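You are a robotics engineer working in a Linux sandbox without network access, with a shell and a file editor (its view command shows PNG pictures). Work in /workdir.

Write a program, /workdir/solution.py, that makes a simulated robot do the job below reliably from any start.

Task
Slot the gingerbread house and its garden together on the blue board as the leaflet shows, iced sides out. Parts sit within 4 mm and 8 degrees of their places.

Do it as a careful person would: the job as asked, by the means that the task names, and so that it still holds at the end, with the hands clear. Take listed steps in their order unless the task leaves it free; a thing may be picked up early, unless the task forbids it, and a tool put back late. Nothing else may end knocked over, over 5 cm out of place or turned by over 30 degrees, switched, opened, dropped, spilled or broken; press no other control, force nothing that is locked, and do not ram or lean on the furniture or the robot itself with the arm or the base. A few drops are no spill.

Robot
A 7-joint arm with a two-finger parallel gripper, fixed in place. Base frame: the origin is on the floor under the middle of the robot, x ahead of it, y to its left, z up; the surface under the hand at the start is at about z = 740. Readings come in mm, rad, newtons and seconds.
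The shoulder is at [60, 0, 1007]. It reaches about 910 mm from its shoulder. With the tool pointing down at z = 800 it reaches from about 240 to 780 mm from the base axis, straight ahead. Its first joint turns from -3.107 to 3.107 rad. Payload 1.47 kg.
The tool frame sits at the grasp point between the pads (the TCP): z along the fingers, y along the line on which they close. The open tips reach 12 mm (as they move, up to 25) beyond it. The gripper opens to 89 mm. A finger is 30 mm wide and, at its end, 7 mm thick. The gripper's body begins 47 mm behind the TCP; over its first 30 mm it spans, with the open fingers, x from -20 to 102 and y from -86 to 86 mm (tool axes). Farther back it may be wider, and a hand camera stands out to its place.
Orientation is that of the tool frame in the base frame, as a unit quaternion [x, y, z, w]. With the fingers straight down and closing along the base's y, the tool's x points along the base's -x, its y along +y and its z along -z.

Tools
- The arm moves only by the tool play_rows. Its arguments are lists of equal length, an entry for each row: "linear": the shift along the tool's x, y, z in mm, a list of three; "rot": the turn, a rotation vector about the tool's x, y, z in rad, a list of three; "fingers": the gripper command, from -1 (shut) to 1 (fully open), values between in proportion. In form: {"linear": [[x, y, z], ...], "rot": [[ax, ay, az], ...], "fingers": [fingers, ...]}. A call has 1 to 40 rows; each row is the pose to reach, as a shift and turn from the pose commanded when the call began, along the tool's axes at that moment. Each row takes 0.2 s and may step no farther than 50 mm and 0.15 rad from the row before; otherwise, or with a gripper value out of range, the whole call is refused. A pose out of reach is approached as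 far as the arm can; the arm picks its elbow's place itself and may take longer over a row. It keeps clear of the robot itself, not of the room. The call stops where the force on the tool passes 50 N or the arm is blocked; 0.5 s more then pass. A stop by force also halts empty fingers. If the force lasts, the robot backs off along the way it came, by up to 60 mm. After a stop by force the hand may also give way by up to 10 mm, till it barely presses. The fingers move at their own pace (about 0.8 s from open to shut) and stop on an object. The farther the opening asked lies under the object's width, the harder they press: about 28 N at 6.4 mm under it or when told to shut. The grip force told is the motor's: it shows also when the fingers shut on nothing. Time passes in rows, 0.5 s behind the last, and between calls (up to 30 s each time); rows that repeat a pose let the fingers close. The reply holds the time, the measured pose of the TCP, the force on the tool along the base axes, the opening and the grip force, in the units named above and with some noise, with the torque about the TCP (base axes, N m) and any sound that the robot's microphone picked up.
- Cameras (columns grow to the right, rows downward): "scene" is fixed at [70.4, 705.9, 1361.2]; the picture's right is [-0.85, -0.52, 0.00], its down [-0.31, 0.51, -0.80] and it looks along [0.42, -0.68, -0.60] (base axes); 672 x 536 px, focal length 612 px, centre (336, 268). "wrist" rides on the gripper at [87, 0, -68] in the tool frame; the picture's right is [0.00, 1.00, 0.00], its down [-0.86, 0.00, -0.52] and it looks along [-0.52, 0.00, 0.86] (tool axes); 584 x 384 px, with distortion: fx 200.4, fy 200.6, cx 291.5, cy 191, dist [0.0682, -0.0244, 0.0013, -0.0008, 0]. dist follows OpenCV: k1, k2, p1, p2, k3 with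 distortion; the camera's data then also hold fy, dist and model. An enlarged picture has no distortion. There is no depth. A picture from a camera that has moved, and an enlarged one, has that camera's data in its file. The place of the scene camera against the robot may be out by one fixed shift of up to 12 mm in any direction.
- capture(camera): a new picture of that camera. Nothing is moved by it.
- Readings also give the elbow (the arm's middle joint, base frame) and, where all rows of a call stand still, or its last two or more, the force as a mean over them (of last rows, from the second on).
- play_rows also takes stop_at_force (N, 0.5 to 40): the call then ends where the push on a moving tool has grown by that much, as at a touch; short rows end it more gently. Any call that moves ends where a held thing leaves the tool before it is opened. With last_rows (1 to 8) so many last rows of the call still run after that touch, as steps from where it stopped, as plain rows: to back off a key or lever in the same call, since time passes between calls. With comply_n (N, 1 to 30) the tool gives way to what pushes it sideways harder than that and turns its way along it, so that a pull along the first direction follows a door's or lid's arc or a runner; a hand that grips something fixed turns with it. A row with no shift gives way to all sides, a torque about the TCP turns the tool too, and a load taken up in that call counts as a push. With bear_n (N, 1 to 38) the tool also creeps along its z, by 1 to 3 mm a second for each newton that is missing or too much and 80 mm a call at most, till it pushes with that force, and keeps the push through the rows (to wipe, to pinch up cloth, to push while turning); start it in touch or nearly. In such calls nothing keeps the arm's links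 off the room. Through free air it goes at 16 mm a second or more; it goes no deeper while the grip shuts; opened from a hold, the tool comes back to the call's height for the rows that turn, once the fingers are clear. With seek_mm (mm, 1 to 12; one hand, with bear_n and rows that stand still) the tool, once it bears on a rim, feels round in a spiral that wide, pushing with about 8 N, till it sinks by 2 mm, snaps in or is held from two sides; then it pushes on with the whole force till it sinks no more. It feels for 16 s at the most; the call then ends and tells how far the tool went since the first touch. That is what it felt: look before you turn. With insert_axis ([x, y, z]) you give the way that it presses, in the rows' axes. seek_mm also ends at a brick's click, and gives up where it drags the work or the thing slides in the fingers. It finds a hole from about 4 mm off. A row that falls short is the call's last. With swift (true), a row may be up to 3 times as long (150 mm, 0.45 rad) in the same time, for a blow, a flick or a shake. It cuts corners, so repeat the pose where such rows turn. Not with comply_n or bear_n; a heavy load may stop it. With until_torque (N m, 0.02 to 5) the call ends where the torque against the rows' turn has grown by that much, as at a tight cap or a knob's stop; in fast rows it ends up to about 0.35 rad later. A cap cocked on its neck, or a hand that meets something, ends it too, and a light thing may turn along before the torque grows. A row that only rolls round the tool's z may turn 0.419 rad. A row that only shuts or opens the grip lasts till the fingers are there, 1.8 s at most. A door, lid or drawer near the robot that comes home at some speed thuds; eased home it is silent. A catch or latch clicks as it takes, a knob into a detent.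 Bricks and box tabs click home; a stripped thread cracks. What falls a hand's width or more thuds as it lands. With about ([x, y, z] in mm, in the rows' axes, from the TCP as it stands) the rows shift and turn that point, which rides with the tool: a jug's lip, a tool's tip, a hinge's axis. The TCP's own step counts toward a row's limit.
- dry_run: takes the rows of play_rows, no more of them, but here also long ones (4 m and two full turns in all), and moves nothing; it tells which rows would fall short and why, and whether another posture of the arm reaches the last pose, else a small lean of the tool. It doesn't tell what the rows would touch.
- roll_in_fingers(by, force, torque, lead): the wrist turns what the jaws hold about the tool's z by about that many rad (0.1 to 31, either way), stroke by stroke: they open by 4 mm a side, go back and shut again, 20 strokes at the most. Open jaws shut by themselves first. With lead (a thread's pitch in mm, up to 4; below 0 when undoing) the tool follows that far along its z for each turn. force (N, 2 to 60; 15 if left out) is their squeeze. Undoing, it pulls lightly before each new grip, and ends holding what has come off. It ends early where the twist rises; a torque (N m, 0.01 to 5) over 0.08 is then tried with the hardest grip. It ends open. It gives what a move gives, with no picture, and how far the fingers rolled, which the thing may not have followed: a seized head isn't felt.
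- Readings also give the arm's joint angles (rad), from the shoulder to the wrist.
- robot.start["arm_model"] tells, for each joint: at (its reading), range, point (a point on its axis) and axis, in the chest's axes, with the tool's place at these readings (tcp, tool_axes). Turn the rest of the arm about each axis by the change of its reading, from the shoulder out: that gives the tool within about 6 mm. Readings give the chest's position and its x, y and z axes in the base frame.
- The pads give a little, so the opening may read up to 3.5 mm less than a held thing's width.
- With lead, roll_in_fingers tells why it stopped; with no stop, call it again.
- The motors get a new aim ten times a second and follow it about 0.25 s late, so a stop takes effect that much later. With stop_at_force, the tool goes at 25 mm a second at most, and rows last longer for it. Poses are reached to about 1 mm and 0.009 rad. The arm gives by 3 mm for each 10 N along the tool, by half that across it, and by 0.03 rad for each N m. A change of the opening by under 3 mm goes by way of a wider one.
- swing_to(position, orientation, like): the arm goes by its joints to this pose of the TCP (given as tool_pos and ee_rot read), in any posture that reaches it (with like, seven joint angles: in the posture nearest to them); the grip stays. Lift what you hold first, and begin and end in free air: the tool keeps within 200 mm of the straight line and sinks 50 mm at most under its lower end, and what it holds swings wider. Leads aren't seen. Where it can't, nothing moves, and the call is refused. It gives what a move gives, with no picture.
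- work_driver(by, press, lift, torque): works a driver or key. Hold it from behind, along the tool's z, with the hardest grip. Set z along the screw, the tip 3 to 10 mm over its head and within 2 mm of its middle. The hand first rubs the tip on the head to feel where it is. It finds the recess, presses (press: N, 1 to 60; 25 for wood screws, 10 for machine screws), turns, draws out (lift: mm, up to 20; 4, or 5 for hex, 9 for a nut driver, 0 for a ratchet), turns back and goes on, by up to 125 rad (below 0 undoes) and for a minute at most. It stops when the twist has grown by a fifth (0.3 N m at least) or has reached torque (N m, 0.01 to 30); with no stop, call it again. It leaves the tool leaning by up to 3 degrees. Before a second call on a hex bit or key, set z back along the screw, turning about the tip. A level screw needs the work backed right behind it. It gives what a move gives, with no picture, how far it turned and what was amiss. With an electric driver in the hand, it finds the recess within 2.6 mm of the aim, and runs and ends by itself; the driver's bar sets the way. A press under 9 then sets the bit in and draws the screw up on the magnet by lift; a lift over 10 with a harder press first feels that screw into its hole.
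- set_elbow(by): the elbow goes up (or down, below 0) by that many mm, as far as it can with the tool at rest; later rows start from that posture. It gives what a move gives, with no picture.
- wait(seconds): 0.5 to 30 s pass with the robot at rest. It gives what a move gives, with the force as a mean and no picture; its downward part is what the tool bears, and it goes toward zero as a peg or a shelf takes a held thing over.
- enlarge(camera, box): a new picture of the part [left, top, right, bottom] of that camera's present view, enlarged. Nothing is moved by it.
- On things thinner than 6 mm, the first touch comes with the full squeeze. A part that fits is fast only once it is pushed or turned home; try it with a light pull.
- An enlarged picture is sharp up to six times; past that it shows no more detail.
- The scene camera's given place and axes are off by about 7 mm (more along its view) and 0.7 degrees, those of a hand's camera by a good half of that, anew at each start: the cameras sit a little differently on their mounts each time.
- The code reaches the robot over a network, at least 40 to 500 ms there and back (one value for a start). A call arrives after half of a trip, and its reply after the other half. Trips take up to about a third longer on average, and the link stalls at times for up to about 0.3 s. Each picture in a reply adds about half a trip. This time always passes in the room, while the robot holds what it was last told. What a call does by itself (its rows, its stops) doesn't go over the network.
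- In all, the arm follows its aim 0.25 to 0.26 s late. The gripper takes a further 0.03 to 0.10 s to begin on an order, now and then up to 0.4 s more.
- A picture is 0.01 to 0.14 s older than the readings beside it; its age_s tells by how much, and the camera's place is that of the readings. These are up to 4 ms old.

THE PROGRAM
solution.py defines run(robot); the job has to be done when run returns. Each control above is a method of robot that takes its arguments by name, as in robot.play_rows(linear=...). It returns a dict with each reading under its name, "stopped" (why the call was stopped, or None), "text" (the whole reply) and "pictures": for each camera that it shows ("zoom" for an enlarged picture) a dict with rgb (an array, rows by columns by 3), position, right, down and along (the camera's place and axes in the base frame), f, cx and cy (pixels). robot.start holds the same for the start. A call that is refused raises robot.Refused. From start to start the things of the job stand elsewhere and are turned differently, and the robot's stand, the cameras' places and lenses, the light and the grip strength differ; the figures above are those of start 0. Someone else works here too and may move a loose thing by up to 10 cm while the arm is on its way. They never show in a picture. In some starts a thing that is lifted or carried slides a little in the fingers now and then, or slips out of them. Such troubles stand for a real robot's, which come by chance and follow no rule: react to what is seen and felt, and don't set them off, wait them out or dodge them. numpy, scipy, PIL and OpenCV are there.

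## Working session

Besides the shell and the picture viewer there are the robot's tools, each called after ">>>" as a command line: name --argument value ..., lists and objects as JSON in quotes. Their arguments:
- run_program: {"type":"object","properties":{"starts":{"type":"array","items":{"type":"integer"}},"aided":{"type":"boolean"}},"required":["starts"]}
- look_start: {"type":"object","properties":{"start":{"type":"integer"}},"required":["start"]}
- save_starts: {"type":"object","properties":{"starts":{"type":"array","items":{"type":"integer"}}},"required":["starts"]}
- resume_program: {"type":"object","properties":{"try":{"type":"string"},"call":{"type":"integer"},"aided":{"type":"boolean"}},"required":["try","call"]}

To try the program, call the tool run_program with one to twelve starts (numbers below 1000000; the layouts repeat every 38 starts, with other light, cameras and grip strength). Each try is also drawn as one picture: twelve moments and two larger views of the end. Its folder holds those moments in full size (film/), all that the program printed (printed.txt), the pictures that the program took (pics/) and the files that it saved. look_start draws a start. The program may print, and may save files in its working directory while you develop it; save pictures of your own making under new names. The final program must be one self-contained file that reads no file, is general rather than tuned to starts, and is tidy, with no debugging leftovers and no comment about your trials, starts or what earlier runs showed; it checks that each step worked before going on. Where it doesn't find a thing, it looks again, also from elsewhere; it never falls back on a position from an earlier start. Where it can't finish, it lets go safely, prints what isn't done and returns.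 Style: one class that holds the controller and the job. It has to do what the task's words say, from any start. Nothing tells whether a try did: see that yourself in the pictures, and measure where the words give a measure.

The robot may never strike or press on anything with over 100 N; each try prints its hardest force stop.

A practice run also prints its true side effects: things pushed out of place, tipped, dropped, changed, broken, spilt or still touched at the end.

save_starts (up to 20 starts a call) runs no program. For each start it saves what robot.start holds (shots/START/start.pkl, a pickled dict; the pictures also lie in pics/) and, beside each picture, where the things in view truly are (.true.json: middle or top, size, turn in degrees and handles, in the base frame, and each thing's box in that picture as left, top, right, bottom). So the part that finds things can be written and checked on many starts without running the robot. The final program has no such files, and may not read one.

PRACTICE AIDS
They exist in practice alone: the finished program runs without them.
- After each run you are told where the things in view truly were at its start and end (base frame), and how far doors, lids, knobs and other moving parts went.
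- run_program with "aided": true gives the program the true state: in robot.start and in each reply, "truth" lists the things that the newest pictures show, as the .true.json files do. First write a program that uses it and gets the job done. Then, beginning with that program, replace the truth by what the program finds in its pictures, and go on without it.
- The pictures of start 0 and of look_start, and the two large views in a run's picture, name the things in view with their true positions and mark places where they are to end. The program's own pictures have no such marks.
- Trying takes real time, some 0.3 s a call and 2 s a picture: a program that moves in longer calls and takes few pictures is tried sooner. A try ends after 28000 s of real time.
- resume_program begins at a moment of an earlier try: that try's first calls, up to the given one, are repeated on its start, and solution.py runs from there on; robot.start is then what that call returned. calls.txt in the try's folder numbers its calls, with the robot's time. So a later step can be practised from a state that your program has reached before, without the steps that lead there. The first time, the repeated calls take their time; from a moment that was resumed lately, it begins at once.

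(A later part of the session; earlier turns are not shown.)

View /workdir/v/sheet_scene_0.jpg

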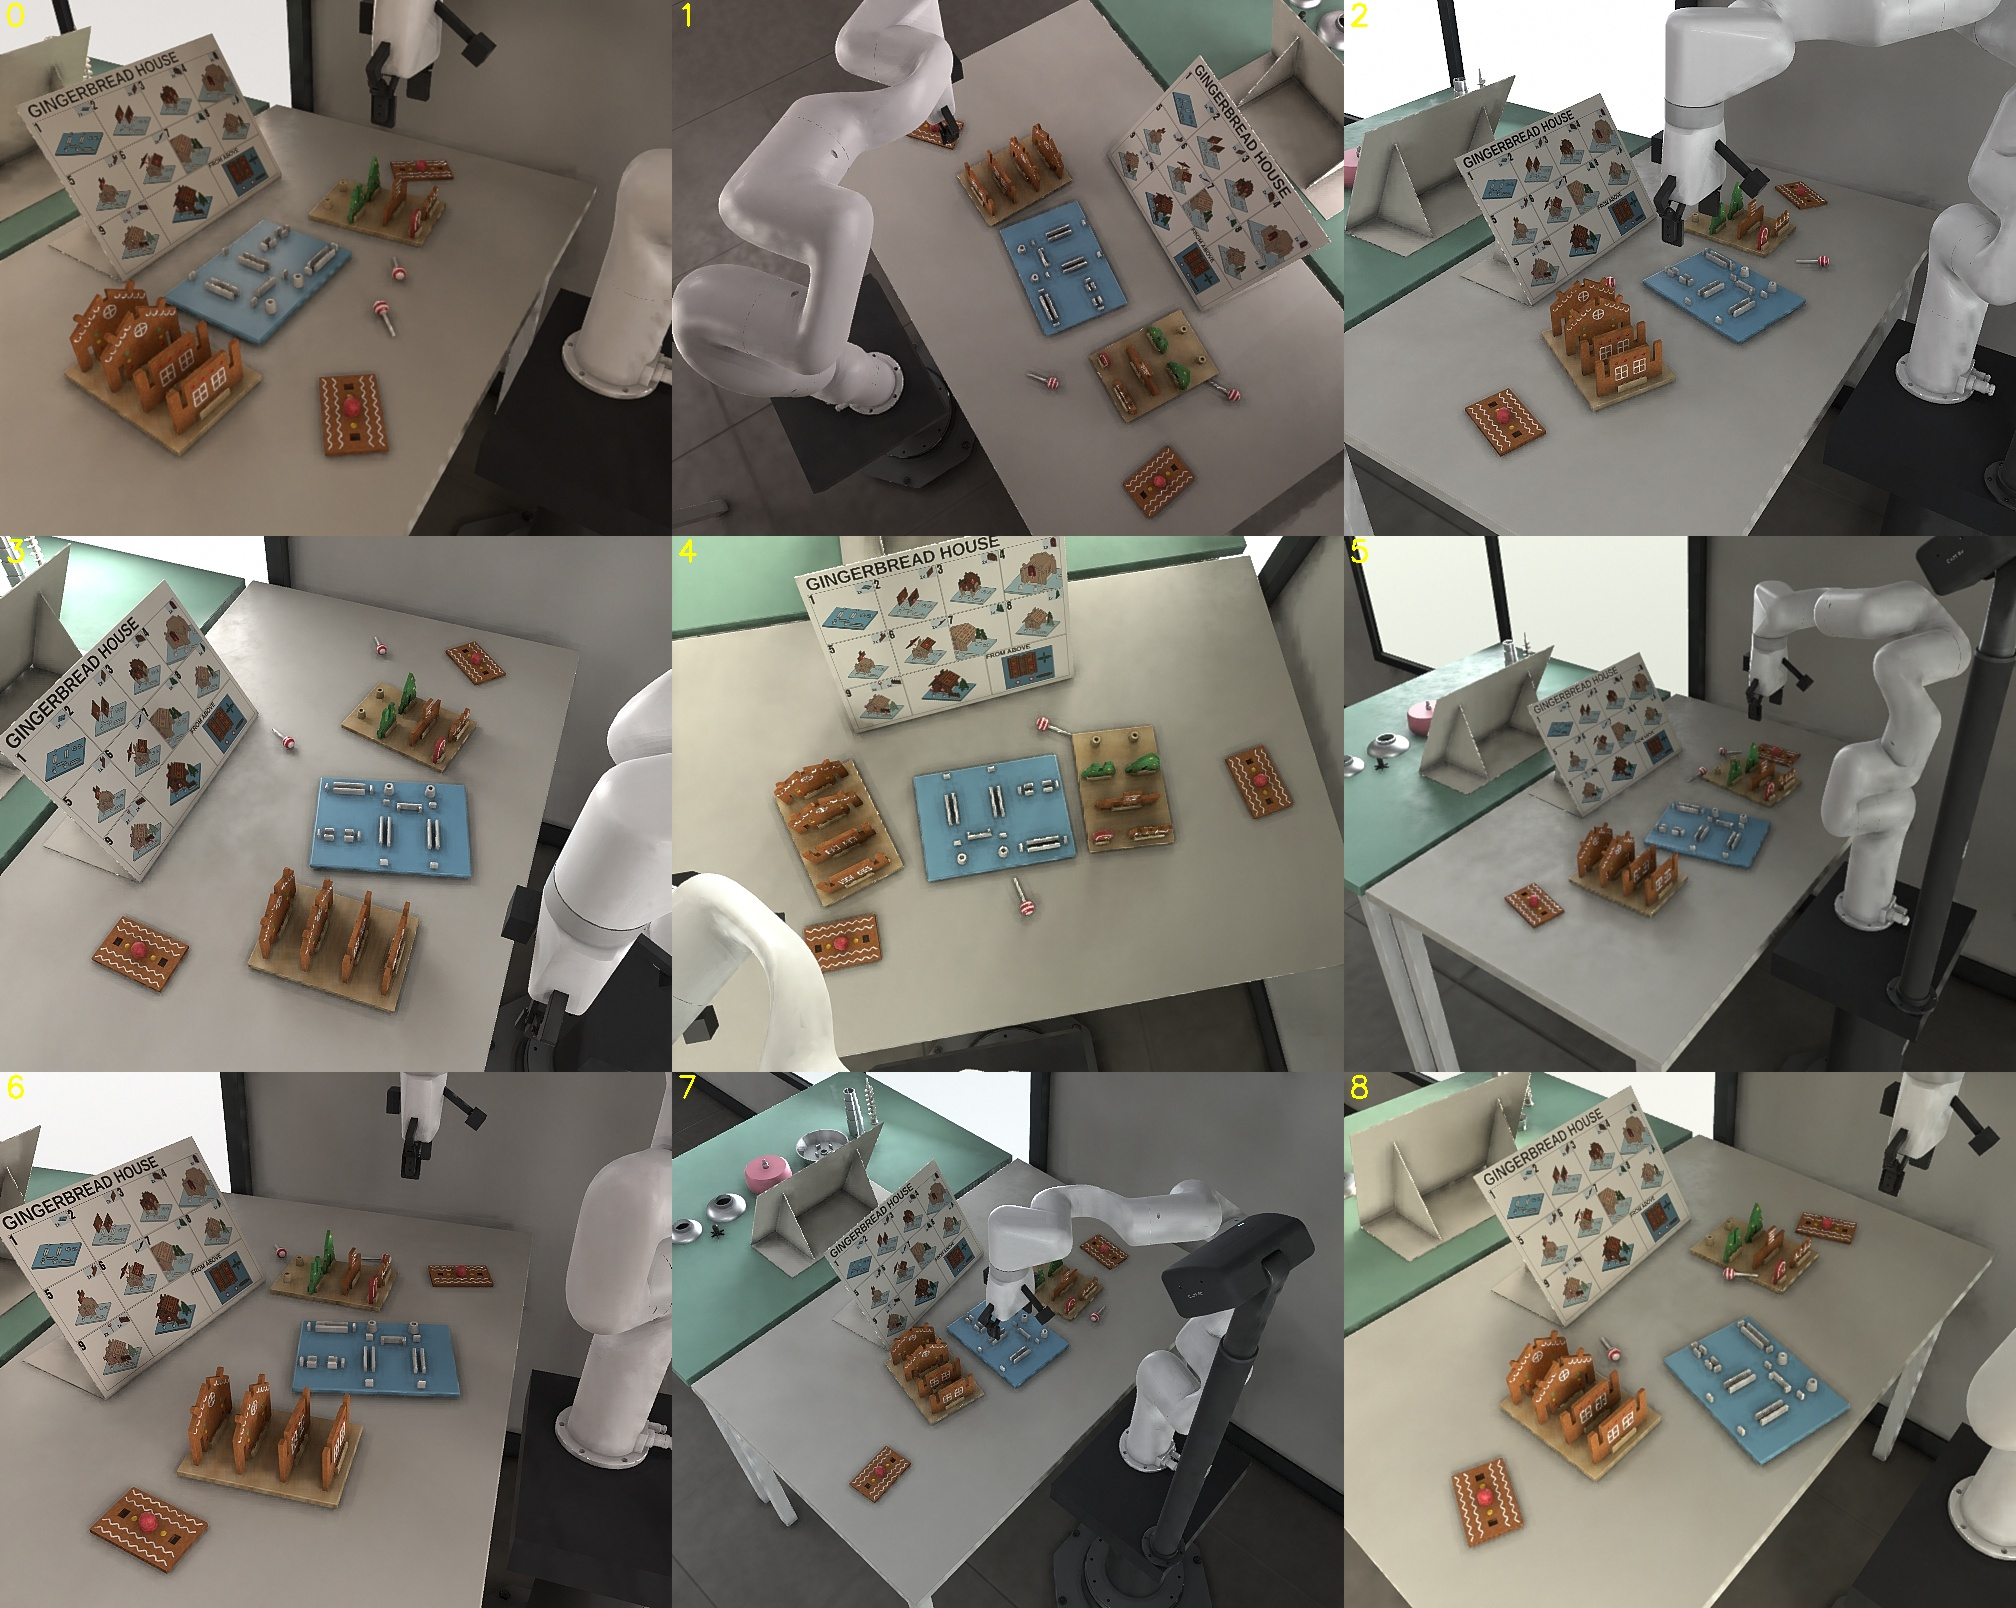

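View /workdir/v/sheet_scene_9.jpg

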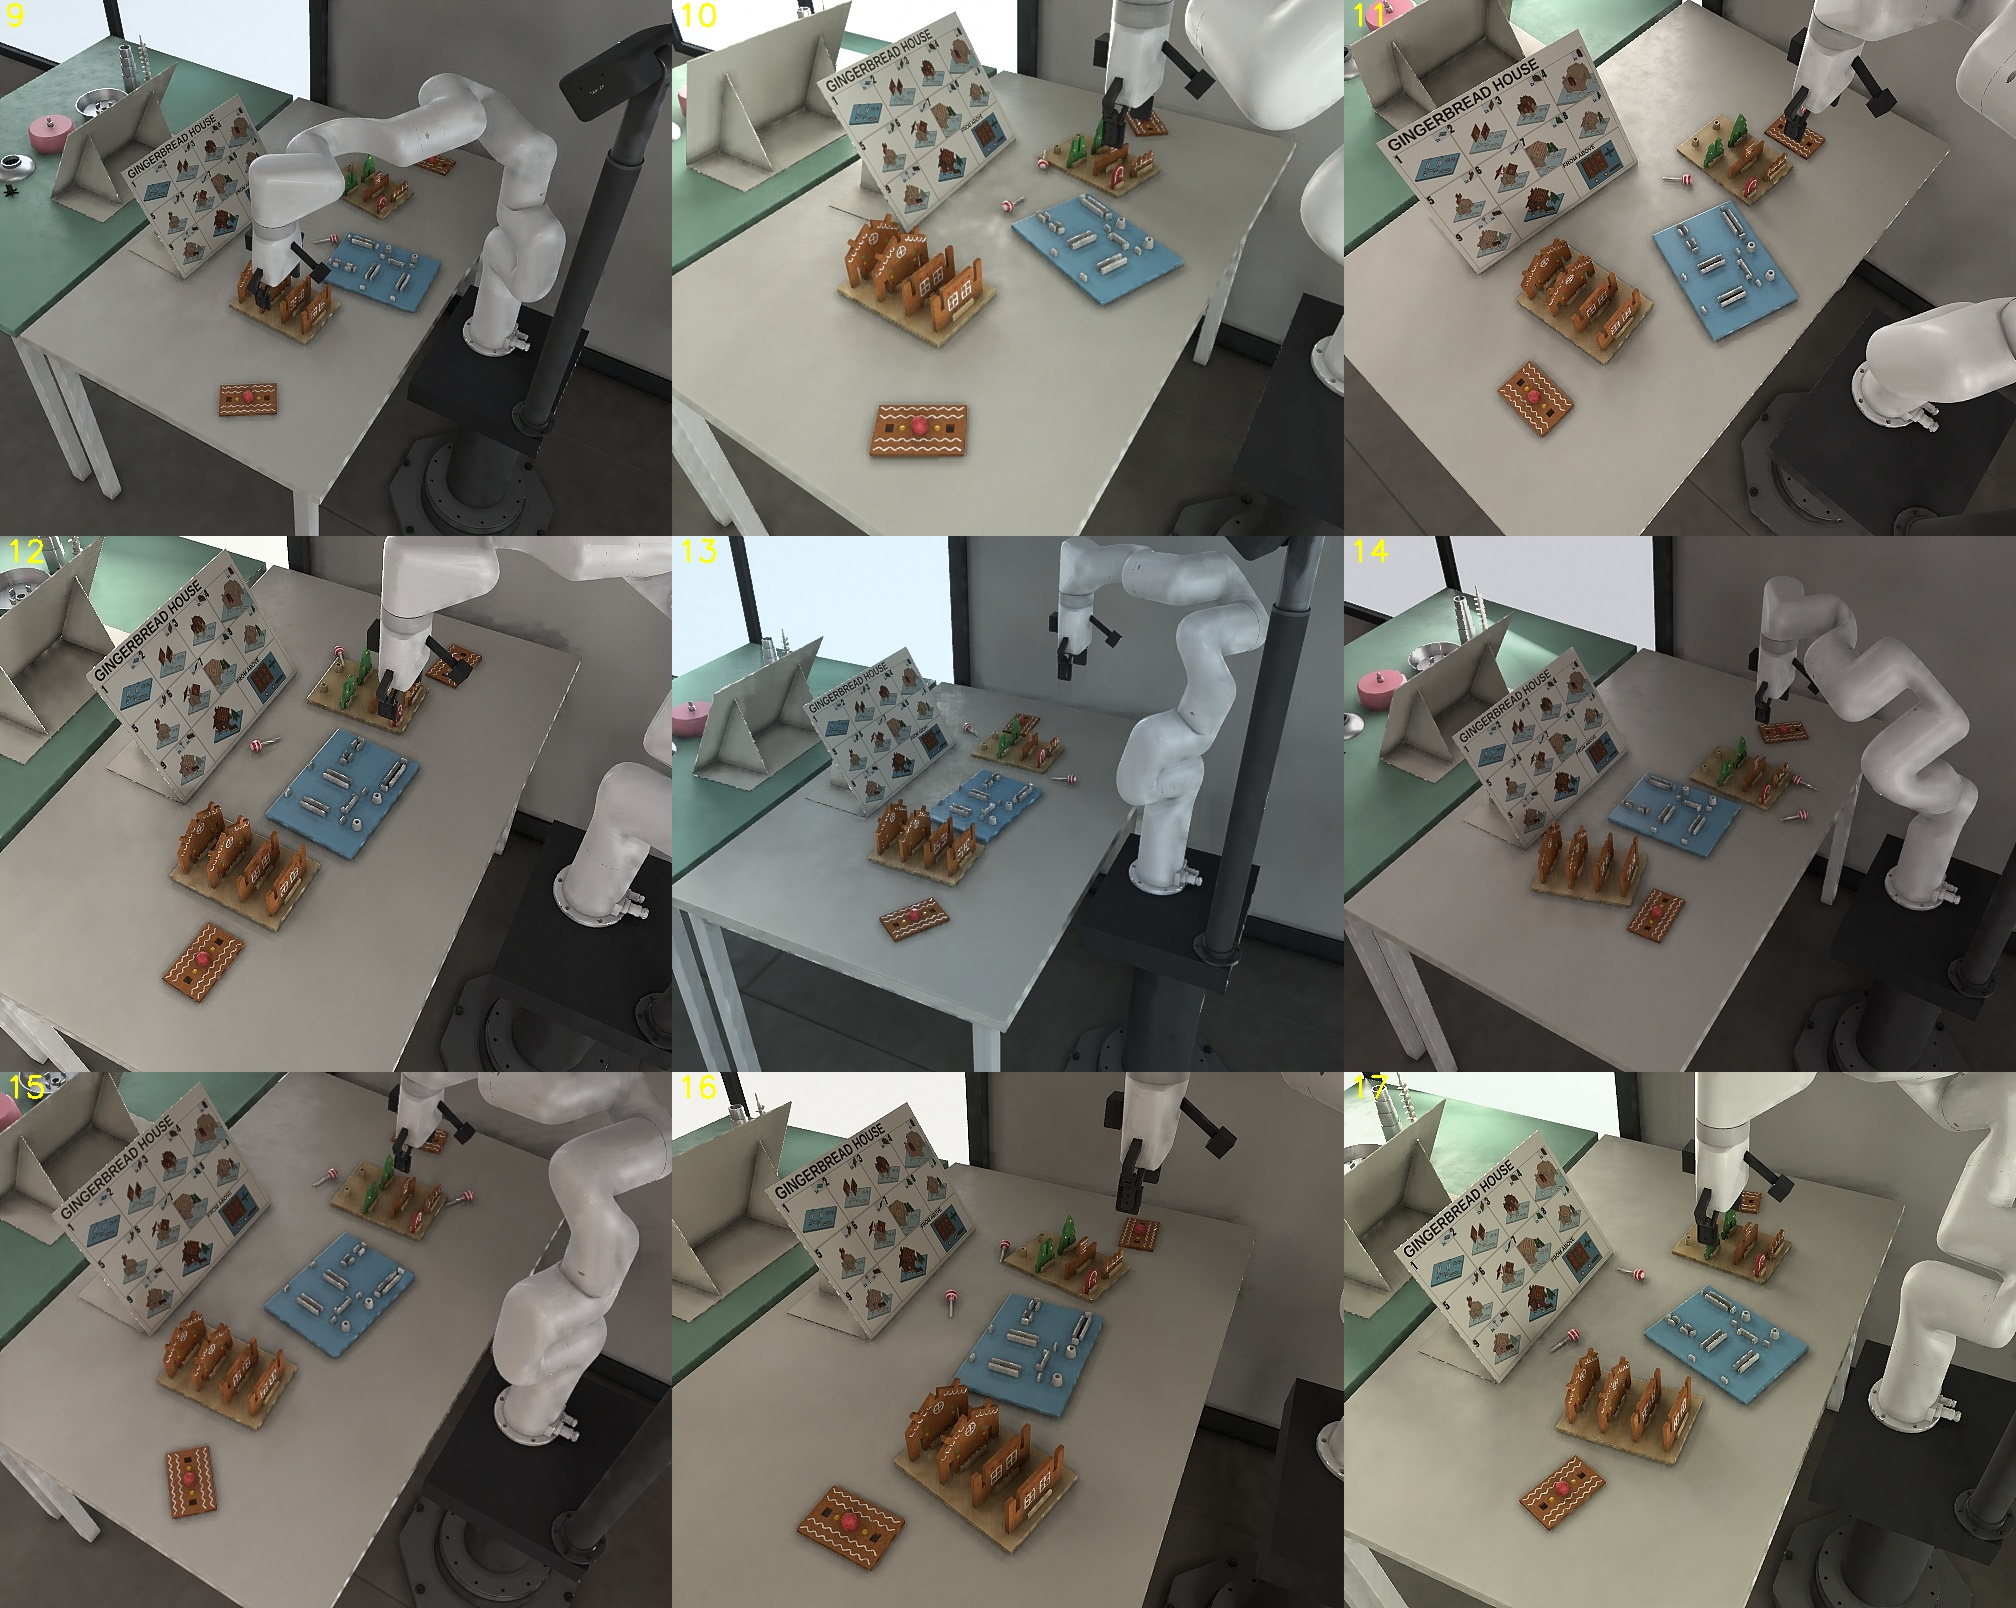

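```bash
cd /workdir; cat > base.py <<'E'
import numpy as np, cv2, pickle, os, time
from scipy.spatial.transform import Rotation as Rot

def down(yaw_deg=0.0):
    """tool pointing down; yaw 0: camera on the robot side"""
    return Rot.from_euler('z', yaw_deg, degrees=True).as_matrix() @ np.diag([-1.0, 1.0, -1.0])

class Arm:
    def __init__(s, robot):
        s.r = robot; s.f = 1.0; s.n = 0; s.log = []
        s.take(robot.start)
    def take(s, rep):
        s.rep = rep
        if 'tool_pos' in rep:
            s.p = np.array(rep['tool_pos'], float); s.R = Rot.from_quat(rep['ee_rot']).as_matrix()
        return rep
    def move(s, p, R=None, f=None, step=40, rstep=0.14, hold=0, **kw):
        R = s.R if R is None else R
        if f is not None: s.f = f
        for _ in range(3):
            d = s.R.T @ (np.asarray(p, float) - s.p)
            rv = Rot.from_matrix(s.R.T @ R).as_rotvec()
            n = int(max(1, np.ceil(np.linalg.norm(d) / step), np.ceil(np.linalg.norm(rv) / rstep)))
            m = min(n, 40 - hold)
            ts = [(i + 1) / n for i in range(m)] + [m / n] * hold
            s.take(s.r.play_rows(linear=[(d * t).tolist() for t in ts], rot=[(rv * t).tolist() for t in ts], fingers=[s.f] * len(ts), **kw))
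            if m == n or s.rep['stopped']: break
        return s.rep
    def keep(s, tag, rep):
        d = {k: v for k, v in rep.items()}
        d['tag'] = tag; d['p'] = s.p.copy(); d['R'] = s.R.copy()
        s.log.append(d)
        return rep
    def cap(s, tag, cam='wrist'):
        return s.keep(tag, s.take(s.r.capture(camera=cam)))
    def zoom(s, tag, box, cam='wrist'):
        return s.keep(tag, s.take(s.r.enlarge(camera=cam, box=[int(b) for b in box])))
    def save(s, name='log.pkl'):
        pickle.dump(s.log, open(name, 'wb'))
E
cat base.py > solution.py; cat >> solution.py <<'E'

def run(robot):
    a = Arm(robot)
    print(os.getcwd(), os.listdir('.'), os.path.exists('/workdir/base.py'))
    r = a.zoom('leaf', [115, 0, 410, 205], 'scene'); print(r['text']); print({k:(v if k!='rgb' else v.shape) for k,v in r['pictures']['zoom'].items()})
    r = a.move([600, 60, 1050], down(0)); print(r['text'], r['pictures'].keys())
    R = Rot.from_euler('y', -25, degrees=True).as_matrix() @ down(0)
    r = a.move([640, 60, 1020], R); print(r['text'])
    r = a.cap('w'); print(r['text'])
    r = a.zoom('leafw', [150, 60, 430, 280]); print(r['text']); print({k:(v if k!='rgb' else v.shape) for k,v in r['pictures']['zoom'].items()})
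    a.save()
E
```

```text
(no output)
```

>>> run_program --starts '[4]' --aided true

```text
start 4: the program ran to its end; ended at 6 s after 5 calls; force stops 0; side effects: none; picture: runs/004_start4/film.png
truly, at the start (base frame, mm): house board middle [540.0, -50.0, 754.0], turned -90.0 degrees; gingerbread side wall middle [474.0, 195.0, 784.0], turned -72.0 degrees; gingerbread gable middle [585.0, 231.0, 800.0], turned -72.0 degrees; gingerbread roof panel middle [366.0, 235.0, 753.0], turned 2.0 degrees; striped lollipop middle [393.0, -74.0, 748.0], turned -78.0 degrees; gingerbread side wall middle [528.0, 212.0, 784.0], turned -72.0 degrees; gingerbread gable middle [643.0, 250.0, 800.0], turned -72.0 degrees; gingerbread roof panel middle [522.0, -531.0, 753.0], turned 101.0 degrees; striped lollipop middle [685.0, -187.0, 748.0], turned 151.0 degrees; chimney ridge middle [521.0, -283.0, 784.0], turned -93.0 degrees; biscuit door middle [467.0, -227.0, 775.0], turned -93.0 degrees; gingerbread fence middle [462.0, -310.0, 770.0], turned -93.0 degrees; short tree half middle [583.0, -247.0, 780.0], turned -93.0 degrees; tall tree half middle [578.0, -327.0, 792.0], turned -93.0 degrees; biscuit rack middle [559.0, 222.0, 751.0], turned -72.0 degrees
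truly, at the end (base frame, mm): house board middle [540.0, -50.0, 754.0], turned -90.0 degrees; gingerbread side wall middle [474.0, 195.0, 784.0], turned -72.0 degrees; gingerbread gable middle [585.0, 231.0, 800.0], turned -72.0 degrees; gingerbread roof panel middle [366.0, 235.0, 753.0], turned 2.0 degrees; striped lollipop middle [393.0, -74.0, 748.0], turned -78.0 degrees; gingerbread side wall middle [528.0, 212.0, 784.0], turned -72.0 degrees; gingerbread gable middle [643.0, 250.0, 800.0], turned -72.0 degrees; gingerbread roof panel middle [522.0, -531.0, 753.0], turned 101.0 degrees; striped lollipop middle [685.0, -187.0, 748.0], turned 151.0 degrees; chimney ridge middle [521.0, -283.0, 784.0], turned -93.0 degrees; biscuit door middle [467.0, -227.0, 775.0], turned -93.0 degrees; gingerbread fence middle [462.0, -310.0, 770.0], turned -93.0 degrees; short tree half middle [583.0, -247.0, 780.0], turned -93.0 degrees; tall tree half middle [578.0, -327.0, 792.0], turned -93.0 degrees; leaflet middle [855.0, -26.0, 873.0], turned -84.0 degrees; biscuit rack middle [559.0, 222.0, 751.0], turned -72.0 degrees
/workdir/runs/004_start4 ['.link', 'solution.py', 'printed.txt', 'pics'] True
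2.28 times; it has an f, cx and cy of its own
{'position': array([ 269.1,  -18.8, 1820.4]), 'right': array([-0.1829, -0.9831,  0.    ]), 'down': array([-0.9495,  0.1766, -0.2592]), 'along': array([ 0.2548, -0.0474, -0.9658]), 'f': 1424.6, 'cx': 503.4, 'cy': 610.5, 'age_s': 0.107, 'rgb': (536, 672, 3)}
time: 3.3
tool_pos: [599.8, 61.5, 1050.9]
ee_rot: [0.0, 1.0, 0.0, 0.0]
ft_force: [1.2, -0.3, -0.6]
torque: [-0.01, -0.01, 0.01]
grip_width: 89.0
gripper_force: 0.1
joint angles: [0.269, 0.229, -0.182, 1.52, 0.042, 1.396, -3.056]
elbow: [173.9, 22.7, 1280.3]
joints allow a turn about the tool's z of: [6.283, 0.0]
chest position: [0.2, -0.1, 1007.0]
chest axes: [[1.0, 0.0, 0.0], [0.0, 1.0, 0.0], [0.0, 0.0, 1.0]] dict_keys([])
time: 5.5
tool_pos: [641.2, 58.6, 1019.5]
ee_rot: [0.001, 0.976, -0.001, 0.216]
ft_force: [-0.7, 0.3, -0.4]
torque: [-0.02, -0.03, 0.02]
grip_width: 89.0
gripper_force: 0.1
joint angles: [0.288, 0.065, -0.178, 1.972, -0.063, 0.675, -2.986]
elbow: [128.7, 12.4, 1296.6]
joints allow a turn about the tool's z of: [6.109, 0.0]
chest position: [0.2, -0.1, 1007.0]
chest axes: [[1.0, 0.0, 0.0], [0.0, 1.0, 0.0], [0.0, 0.0, 1.0]]
taken
1.78 times; it has an f, cx and cy of its own
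{'position': array([ 534.5,   59.2, 1045.3]), 'right': array([ 0.0028,  1.    , -0.002 ]), 'down': array([5.588e-01, 2.000e-04, 8.293e-01]), 'along': array([ 0.8293, -0.0035, -0.5588]), 'f': 357.5, 'cx': 294.1, 'cy': 228.4, 'age_s': 0.136, 'rgb': (385, 584, 3)}
```

```bash
cd /workdir; ls -R runs/004_start4; cat runs/004_start4/calls.txt; python3 -c "
import cv2,glob
fs=sorted(glob.glob('runs/004_start4/pics/*zoom*.png'))
print(fs)
ims=[cv2.imread(f) for f in fs]
import numpy as np
a=cv2.resize(ims[0],None,fx=1.5,fy=1.5,interpolation=cv2.INTER_CUBIC)
b=cv2.resize(ims[1],(1008,664),interpolation=cv2.INTER_CUBIC)
cv2.imwrite('v/a.jpg',np.vstack([a,b]))
"
```

```text
runs/004_start4:
calls.txt
film
film.png
log.pkl
pics
printed.txt
solution.py

runs/004_start4/film:
00_0s.png
01_0s.png
02_0s.png
03_5s.png
04_5s.png
05_5s.png
06_5s.png
07_5s.png
08_5s.png
09_6s.png
10_6s.png
11_6s.png

runs/004_start4/pics:
000_scene.json
000_scene.png
000_wrist.json
000_wrist.png
001_zoom.json
001_zoom.png
005_wrist.json
005_wrist.png
006_zoom.json
006_zoom.png
1 0.1 s enlarge
2 3.3 s play_rows
3 5.5 s play_rows
4 5.6 s capture
5 5.7 s enlarge
['runs/004_start4/pics/001_zoom.png', 'runs/004_start4/pics/006_zoom.png']
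```

View /workdir/v/a.jpg

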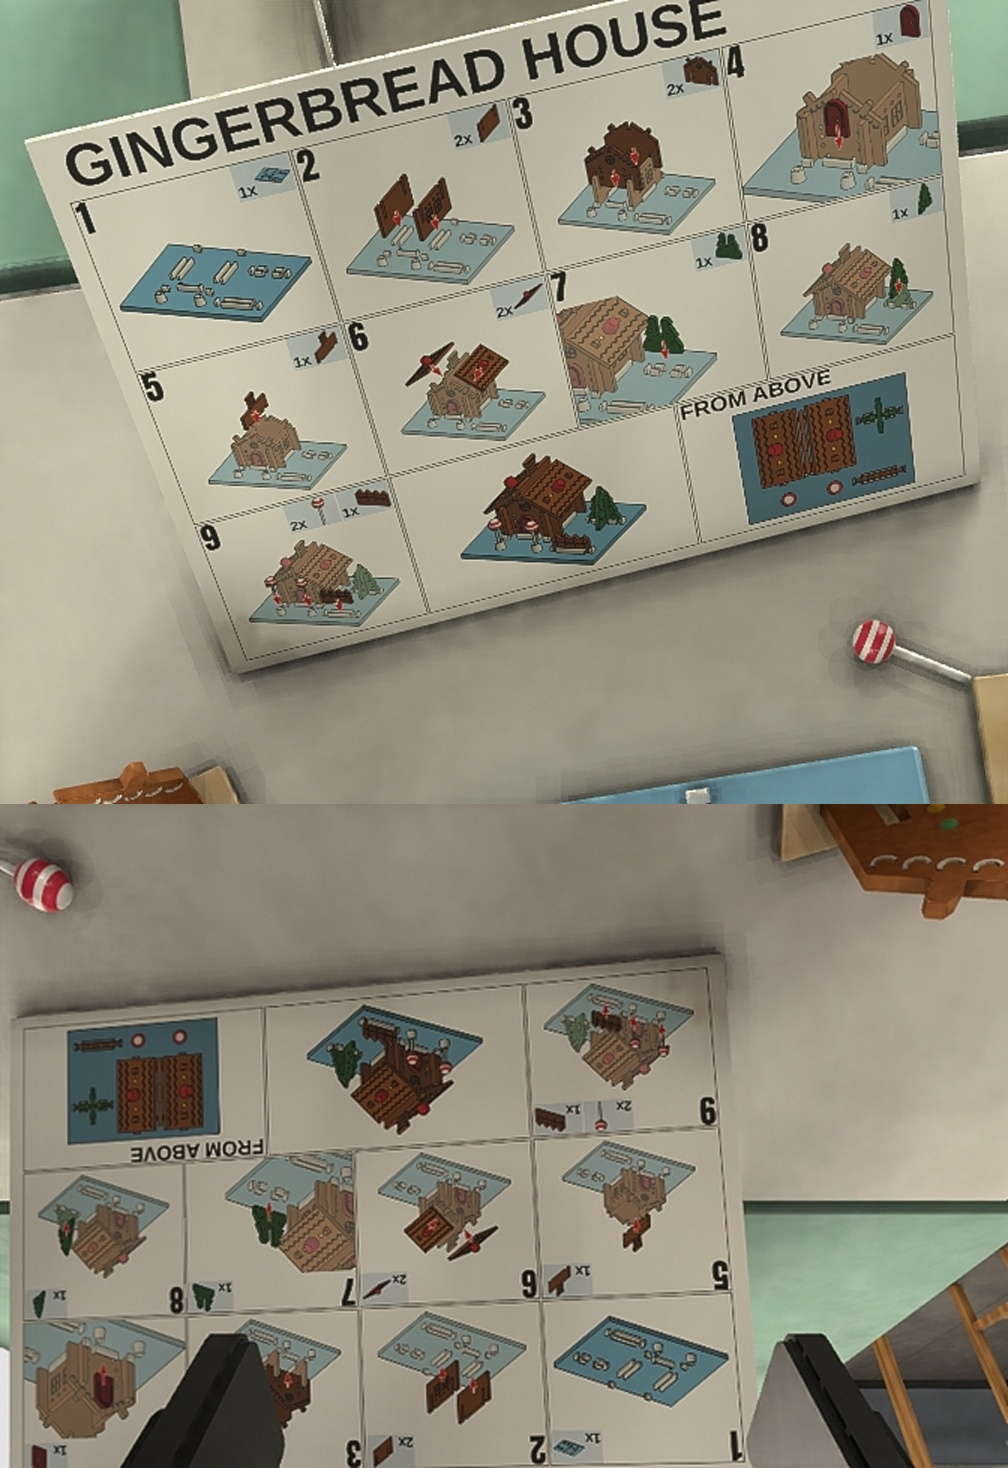

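```bash
cd /workdir; cat base.py > solution.py; cat >> solution.py <<'E'

def run(robot):
    a = Arm(robot)
    cells = {1:(195,200),2:(425,200),3:(635,160),4:(840,110),5:(270,440),6:(470,380),7:(660,340),8:(860,280),9:(320,570),10:(555,515),11:(825,445)}
    for k,(u,v) in cells.items():
        x = (u/1.5-503.4)/2.278+336; y=(v/1.5-610.5)/2.278+268
        r = a.zoom(f'cell{k}', [x-45, max(0,y-36), x+45, max(0,y-36)+72], 'scene'); print(r['text'])
    a.save()
E
```

```text
(no output)
```

>>> run_program --starts '[4]' --aided true

```text
start 4: the program ran to its end; ended at 2 s after 11 calls; force stops 0; side effects: none; picture: runs/005_start4/film.png
truly, at the start (base frame, mm): house board middle [540.0, -50.0, 754.0], turned -90.0 degrees; gingerbread side wall middle [474.0, 195.0, 784.0], turned -72.0 degrees; gingerbread gable middle [585.0, 231.0, 800.0], turned -72.0 degrees; gingerbread roof panel middle [366.0, 235.0, 753.0], turned 2.0 degrees; striped lollipop middle [393.0, -74.0, 748.0], turned -78.0 degrees; gingerbread side wall middle [528.0, 212.0, 784.0], turned -72.0 degrees; gingerbread gable middle [643.0, 250.0, 800.0], turned -72.0 degrees; gingerbread roof panel middle [522.0, -531.0, 753.0], turned 101.0 degrees; striped lollipop middle [685.0, -187.0, 748.0], turned 151.0 degrees; chimney ridge middle [521.0, -283.0, 784.0], turned -93.0 degrees; biscuit door middle [467.0, -227.0, 775.0], turned -93.0 degrees; gingerbread fence middle [462.0, -310.0, 770.0], turned -93.0 degrees; short tree half middle [583.0, -247.0, 780.0], turned -93.0 degrees; tall tree half middle [578.0, -327.0, 792.0], turned -93.0 degrees; biscuit rack middle [559.0, 222.0, 751.0], turned -72.0 degrees
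truly, at the end (base frame, mm): house board middle [540.0, -50.0, 754.0], turned -90.0 degrees; gingerbread side wall middle [474.0, 195.0, 784.0], turned -72.0 degrees; gingerbread gable middle [585.0, 231.0, 800.0], turned -72.0 degrees; gingerbread roof panel middle [366.0, 235.0, 753.0], turned 2.0 degrees; striped lollipop middle [393.0, -74.0, 748.0], turned -78.0 degrees; gingerbread side wall middle [528.0, 212.0, 784.0], turned -72.0 degrees; gingerbread gable middle [643.0, 250.0, 800.0], turned -72.0 degrees; gingerbread roof panel middle [522.0, -531.0, 753.0], turned 101.0 degrees; striped lollipop middle [685.0, -187.0, 748.0], turned 151.0 degrees; chimney ridge middle [521.0, -283.0, 784.0], turned -93.0 degrees; biscuit door middle [467.0, -227.0, 775.0], turned -93.0 degrees; gingerbread fence middle [462.0, -310.0, 770.0], turned -93.0 degrees; short tree half middle [583.0, -247.0, 780.0], turned -93.0 degrees; tall tree half middle [578.0, -327.0, 792.0], turned -93.0 degrees; biscuit rack middle [559.0, 222.0, 751.0], turned -72.0 degrees
7.44 times; it has an f, cx and cy of its own
7.44 times; it has an f, cx and cy of its own
7.44 times; it has an f, cx and cy of its own
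7.44 times; it has an f, cx and cy of its own
7.44 times; it has an f, cx and cy of its own
7.44 times; it has an f, cx and cy of its own
7.44 times; it has an f, cx and cy of its own
7.44 times; it has an f, cx and cy of its own
7.44 times; it has an f, cx and cy of its own
7.44 times; it has an f, cx and cy of its own
7.44 times; it has an f, cx and cy of its own
```

```bash
cd /workdir; cat > mont.py <<'E'
import sys, pickle, cv2, numpy as np
def mont(ims, cols, out, scale=1.0, labels=None):
    H=max(i.shape[0] for i in ims);W=max(i.shape[1] for i in ims)
    rows=(len(ims)+cols-1)//cols
    sh=np.zeros((H*rows,W*cols,3),np.uint8)
    for j,im in enumerate(ims):
        im=im.copy()
        if labels: cv2.putText(im,str(labels[j]),(5,20),0,0.6,(0,255,255),2)
        sh[j//cols*H:j//cols*H+im.shape[0],j%cols*W:j%cols*W+im.shape[1]]=im
    if scale!=1: sh=cv2.resize(sh,None,fx=scale,fy=scale,interpolation=cv2.INTER_AREA if scale<1 else cv2.INTER_CUBIC)
    cv2.imwrite(out,sh,[cv2.IMWRITE_JPEG_QUALITY,92])
def pic(d): return list(d['pictures'].values())[0]
if __name__=='__main__':
    log=pickle.load(open(sys.argv[1]+'/log.pkl','rb'))
    cols=int(sys.argv[2]); scale=float(sys.argv[3]); tags=sys.argv[4:]
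    sel=[d for d in log if d.get('pictures') and (not tags or d['tag'] in tags)]
    mont([pic(d)['rgb'][:,:,::-1] for d in sel],cols,'v/a.jpg',scale,[d['tag'] for d in sel])
E
python3 mont.py runs/005_start4 3 1 cell1 cell2 cell3 cell4 cell5 cell6 cell9 cell10 cell11
```

```text
(no output)
```

View /workdir/v/a.jpg

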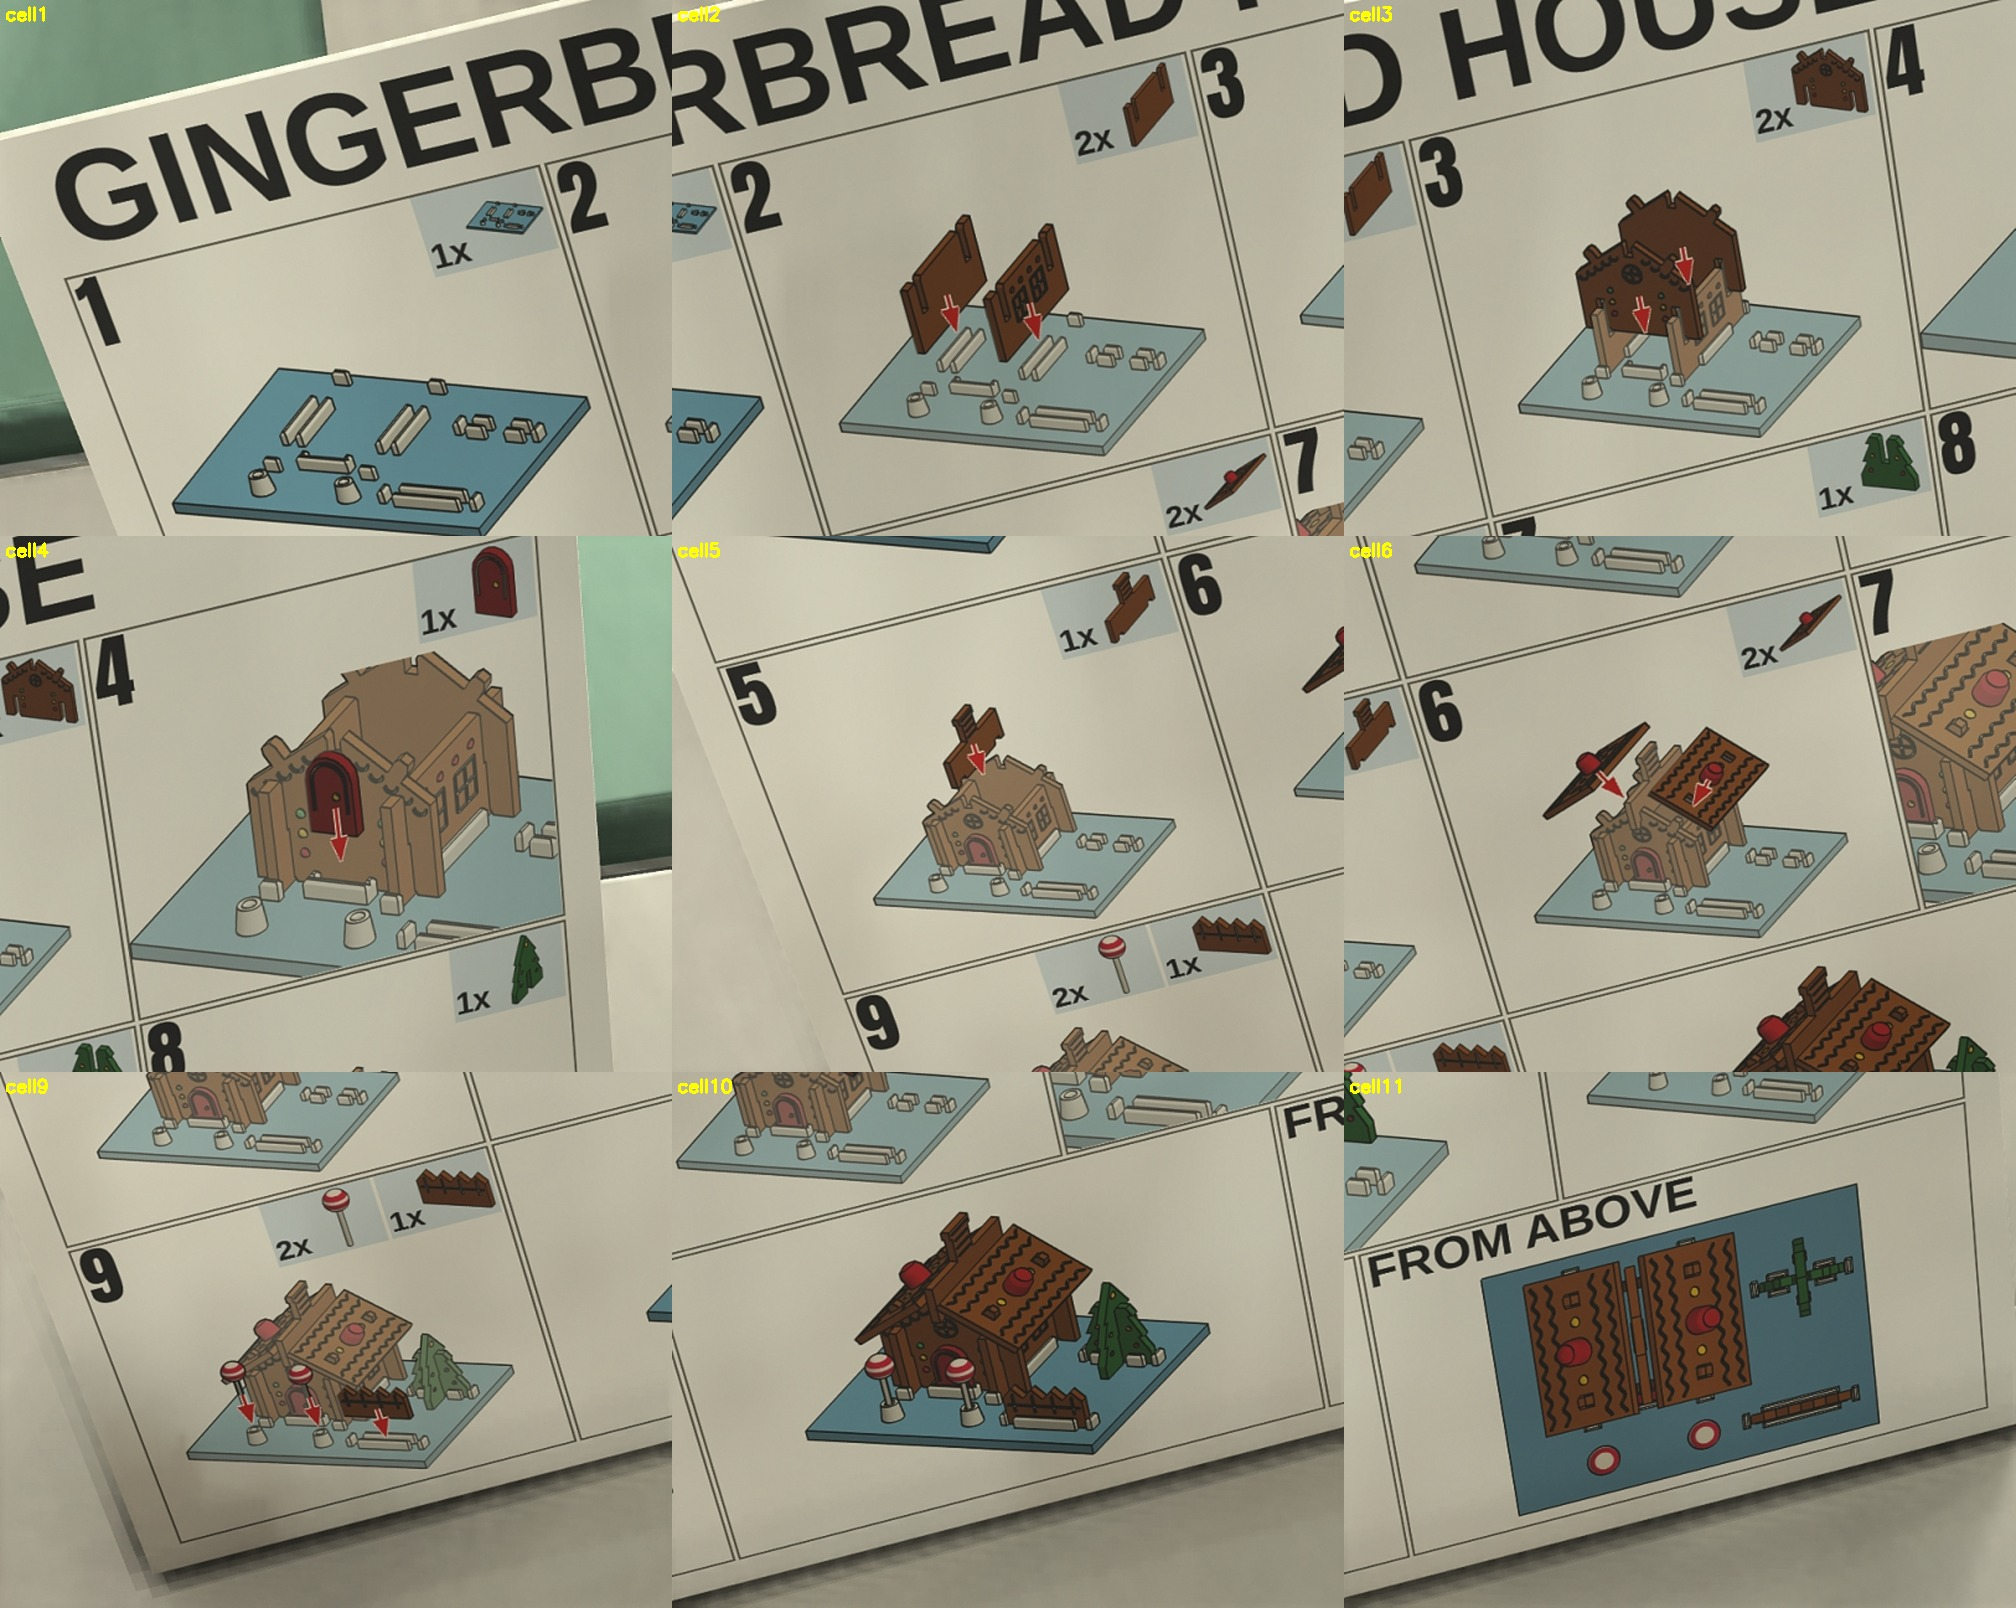

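```bash
cd /workdir; cat >> base.py <<'E'

def proj(pc, P):
    d = np.asarray(P, float) - pc['position']
    z = d @ pc['along']
    return np.array([pc['cx'] + pc['f'] * (d @ pc['right']) / z, pc['cy'] + pc['f'] * (d @ pc['down']) / z]), z

CAM_T = np.array([87.0, 0, -68])
CAM_R = np.array([[0, 1, 0], [-0.8553, 0, -0.518], [-0.518, 0, 0.8553]]).T

def view(target, dist, yaw=0.0, pitch=0.0):
    """tool pose with the camera looking at the target; pitch 0 = tool vertical (camera 31 deg from vertical), 31 = camera straight down"""
    R = Rot.from_euler('z', yaw, degrees=True).as_matrix() @ Rot.from_euler('y', pitch, degrees=True).as_matrix() @ down(0)
    c = np.asarray(target, float) - dist * (R @ CAM_R[:, 2])
    return c - R @ CAM_T, R

def zoom_at(a, tag, P, half_mm):
    c = a.p + a.R @ CAM_T; Rc = a.R @ CAM_R
    q = Rc.T @ (np.asarray(P, float) - c)
    u, v = 291.5 + 200.4 * q[0] / q[2], 191 + 200.6 * q[1] / q[2]
    h = 200.4 * half_mm / q[2]; w = h * 584 / 384
    return a.zoom(tag, [max(0, u - w), max(0, v - h), min(584, u + w), min(384, v + h)])
E
cat base.py > solution.py; cat >> solution.py <<'E'

def run(robot):
    a = Arm(robot)
    T = robot.start['truth']
    print(T)
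    T = T['things'] if isinstance(T, dict) else T
    pc = robot.start['pictures']['scene']
    for i,t in enumerate(T):
        (u,v),z = proj(pc, t['centre'])
        h = max(45, 0.55*max(t['size'])*pc['f']/z)
        w = h*672/536
        try:
            a.zoom(f"{i}", [max(0,u-w), max(0,v-h), min(672,u+w), min(536,v+h)], 'scene')
            print(i, t['name'])
        except robot.Refused as e: print(e)
    a.save()
E
```

```text
(no output)
```

>>> run_program --starts '[0]' --aided true

```text
start 0: the program ran to its end; ended at 4 s after 15 calls; force stops 0; side effects: none; picture: runs/006_start0/film.png
truly, at the start (base frame, mm): house board middle [583.0, 97.0, 754.0], turned -90.0 degrees; gingerbread side wall middle [475.0, 346.0, 784.0], turned -93.0 degrees; gingerbread gable middle [591.0, 339.0, 800.0], turned -93.0 degrees; gingerbread roof panel middle [318.0, 260.0, 753.0], turned -144.0 degrees; striped lollipop middle [362.0, 86.0, 748.0], turned 49.0 degrees; gingerbread side wall middle [531.0, 343.0, 784.0], turned -93.0 degrees; gingerbread gable middle [652.0, 335.0, 800.0], turned -93.0 degrees; gingerbread roof panel middle [517.0, -364.0, 753.0], turned 126.0 degrees; striped lollipop middle [406.0, -36.0, 748.0], turned -145.0 degrees; chimney ridge middle [485.0, -180.0, 784.0], turned -83.0 degrees; biscuit door middle [422.0, -134.0, 775.0], turned -83.0 degrees; gingerbread fence middle [432.0, -217.0, 770.0], turned -83.0 degrees; short tree half middle [540.0, -133.0, 780.0], turned -83.0 degrees; tall tree half middle [549.0, -213.0, 792.0], turned -83.0 degrees; biscuit rack middle [518.0, -176.0, 753.0], turned -83.0 degrees
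truly, at the end (base frame, mm): house board middle [583.0, 97.0, 754.0], turned -90.0 degrees; gingerbread side wall middle [475.0, 346.0, 784.0], turned -93.0 degrees; gingerbread gable middle [591.0, 339.0, 800.0], turned -93.0 degrees; gingerbread roof panel middle [318.0, 260.0, 753.0], turned -144.0 degrees; striped lollipop middle [362.0, 86.0, 748.0], turned 49.0 degrees; gingerbread side wall middle [531.0, 343.0, 784.0], turned -93.0 degrees; gingerbread gable middle [652.0, 335.0, 800.0], turned -93.0 degrees; gingerbread roof panel middle [517.0, -364.0, 753.0], turned 126.0 degrees; striped lollipop middle [406.0, -36.0, 748.0], turned -145.0 degrees; chimney ridge middle [485.0, -180.0, 784.0], turned -83.0 degrees; biscuit door middle [422.0, -134.0, 775.0], turned -83.0 degrees; gingerbread fence middle [432.0, -217.0, 770.0], turned -83.0 degrees; short tree half middle [540.0, -133.0, 780.0], turned -83.0 degrees; tall tree half middle [549.0, -213.0, 792.0], turned -83.0 degrees; biscuit rack middle [518.0, -176.0, 753.0], turned -83.0 degrees
me': 'house board', 'centre': [583.0, 97.0, 754.0], 'size': [260.0, 190.0, 28.0], 'yaw': -90.0, 'tilt': 0, 'foot_top_z': [740.0, 768.0]}, {'name': 'gingerbread side wall', 'centre': [475.0, 346.0, 784.0], 'size': [116.0, 7.0, 68.0], 'yaw': -93.0, 'tilt': 0, 'foot_top_z': [750.0, 818.0]}, {'name': 'gingerbread gable', 'centre': [591.0, 339.0, 800.0], 'size': [120.0, 7.0, 100.0], 'yaw': -93.0, 'tilt': 0, 'foot_top_z': [750.0, 850.0]}, {'name': 'gingerbread roof panel', 'centre': [318.0, 260.0, 753.0], 'size': [76.0, 120.0, 26.0], 'yaw': -144.0, 'tilt': 0, 'foot_top_z': [740.0, 766.0]}, {'name': 'striped lollipop', 'centre': [362.0, 86.0, 748.0], 'size': [23.0, 23.0, 68.0], 'yaw': 49.0, 'tilt': 81, 'foot_top_z':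 [731.0, 765.0]}, {'name': 'gingerbread side wall', 'centre': [531.0, 343.0, 784.0], 'size': [116.0, 7.0, 68.0], 'yaw': -93.0, 'tilt': 0, 'foot_top_z': [750.0, 818.0]}, {'name': 'gingerbread gable', 'centre': [652.0, 335.0, 800.0], 'size': [120.0, 7.0, 100.0], 'yaw': -93.0, 'tilt': 0, 'foot_top_z': [750.0, 850.0]}, {'name': 'gingerbread roof panel', 'centre': [517.0, -364.0, 753.0], 'size': [76.0, 120.0, 26.0], 'yaw': 126.0, 'tilt': 0, 'foot_top_z': [740.0, 766.0]}, {'name': 'striped lollipop', 'centre': [406.0, -36.0, 748.0], 'size': [23.0, 23.0, 68.0], 'yaw': -145.0, 'tilt': 81, 'foot_top_z': [731.0, 765.0]}, {'name': 'chimney ridge', 'centre': [485.0, -180.0, 784.0], 'size': [108.0, 7.0, 68.0], 'yaw': -83.0, 'tilt': 0, 'foot_top_z': [750.0, 818.0]}, {'name': 'biscuit door', 'centre': [422.0, -134.0, 775.0], 'size': [30.0, 7.0, 50.0], 'yaw': -83.0, 'tilt': 0, 'foot_top_z': [750.0, 800.0]}, {'name': 'gingerbread fence', 'centre': [432.0, -217.0, 770.0], 'size': [72.0, 7.0, 40.0], 'yaw': -83.0, 'tilt': 0, 'foot_top_z': [750.0, 790.0]}, {'name': 'short tree half', 'centre': [540.0, -133.0, 780.0], 'size': [60.0, 7.0, 60.0], 'yaw': -83.0, 'tilt': 0, 'foot_top_z': [750.0, 810.0]}, {'name': 'tall tree half', 'centre': [549.0, -213.0, 792.0], 'size': [60.0, 7.0, 84.0], 'yaw': -83.0, 'tilt': 0, 'foot_top_z': [750.0, 834.0]}, {'name': 'biscuit rack', 'centre': [518.0, -176.0, 753.0], 'size': [150.0, 220.0, 26.0], 'yaw': -83.0, 'tilt': 0, 'foot_top_z': [740.0, 766.0]}]
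0 house board
1 gingerbread side wall
2 gingerbread gable
3 gingerbread roof panel
4 striped lollipop
5 gingerbread side wall
6 gingerbread gable
7 gingerbread roof panel
8 striped lollipop
9 chimney ridge
10 biscuit door
11 gingerbread fence
12 short tree half
13 tall tree half
14 biscuit rack
```

```bash
cd /workdir; python3 mont.py runs/006_start0 3 1 0 1 2 3 4 14
```

```text
(no output)
```

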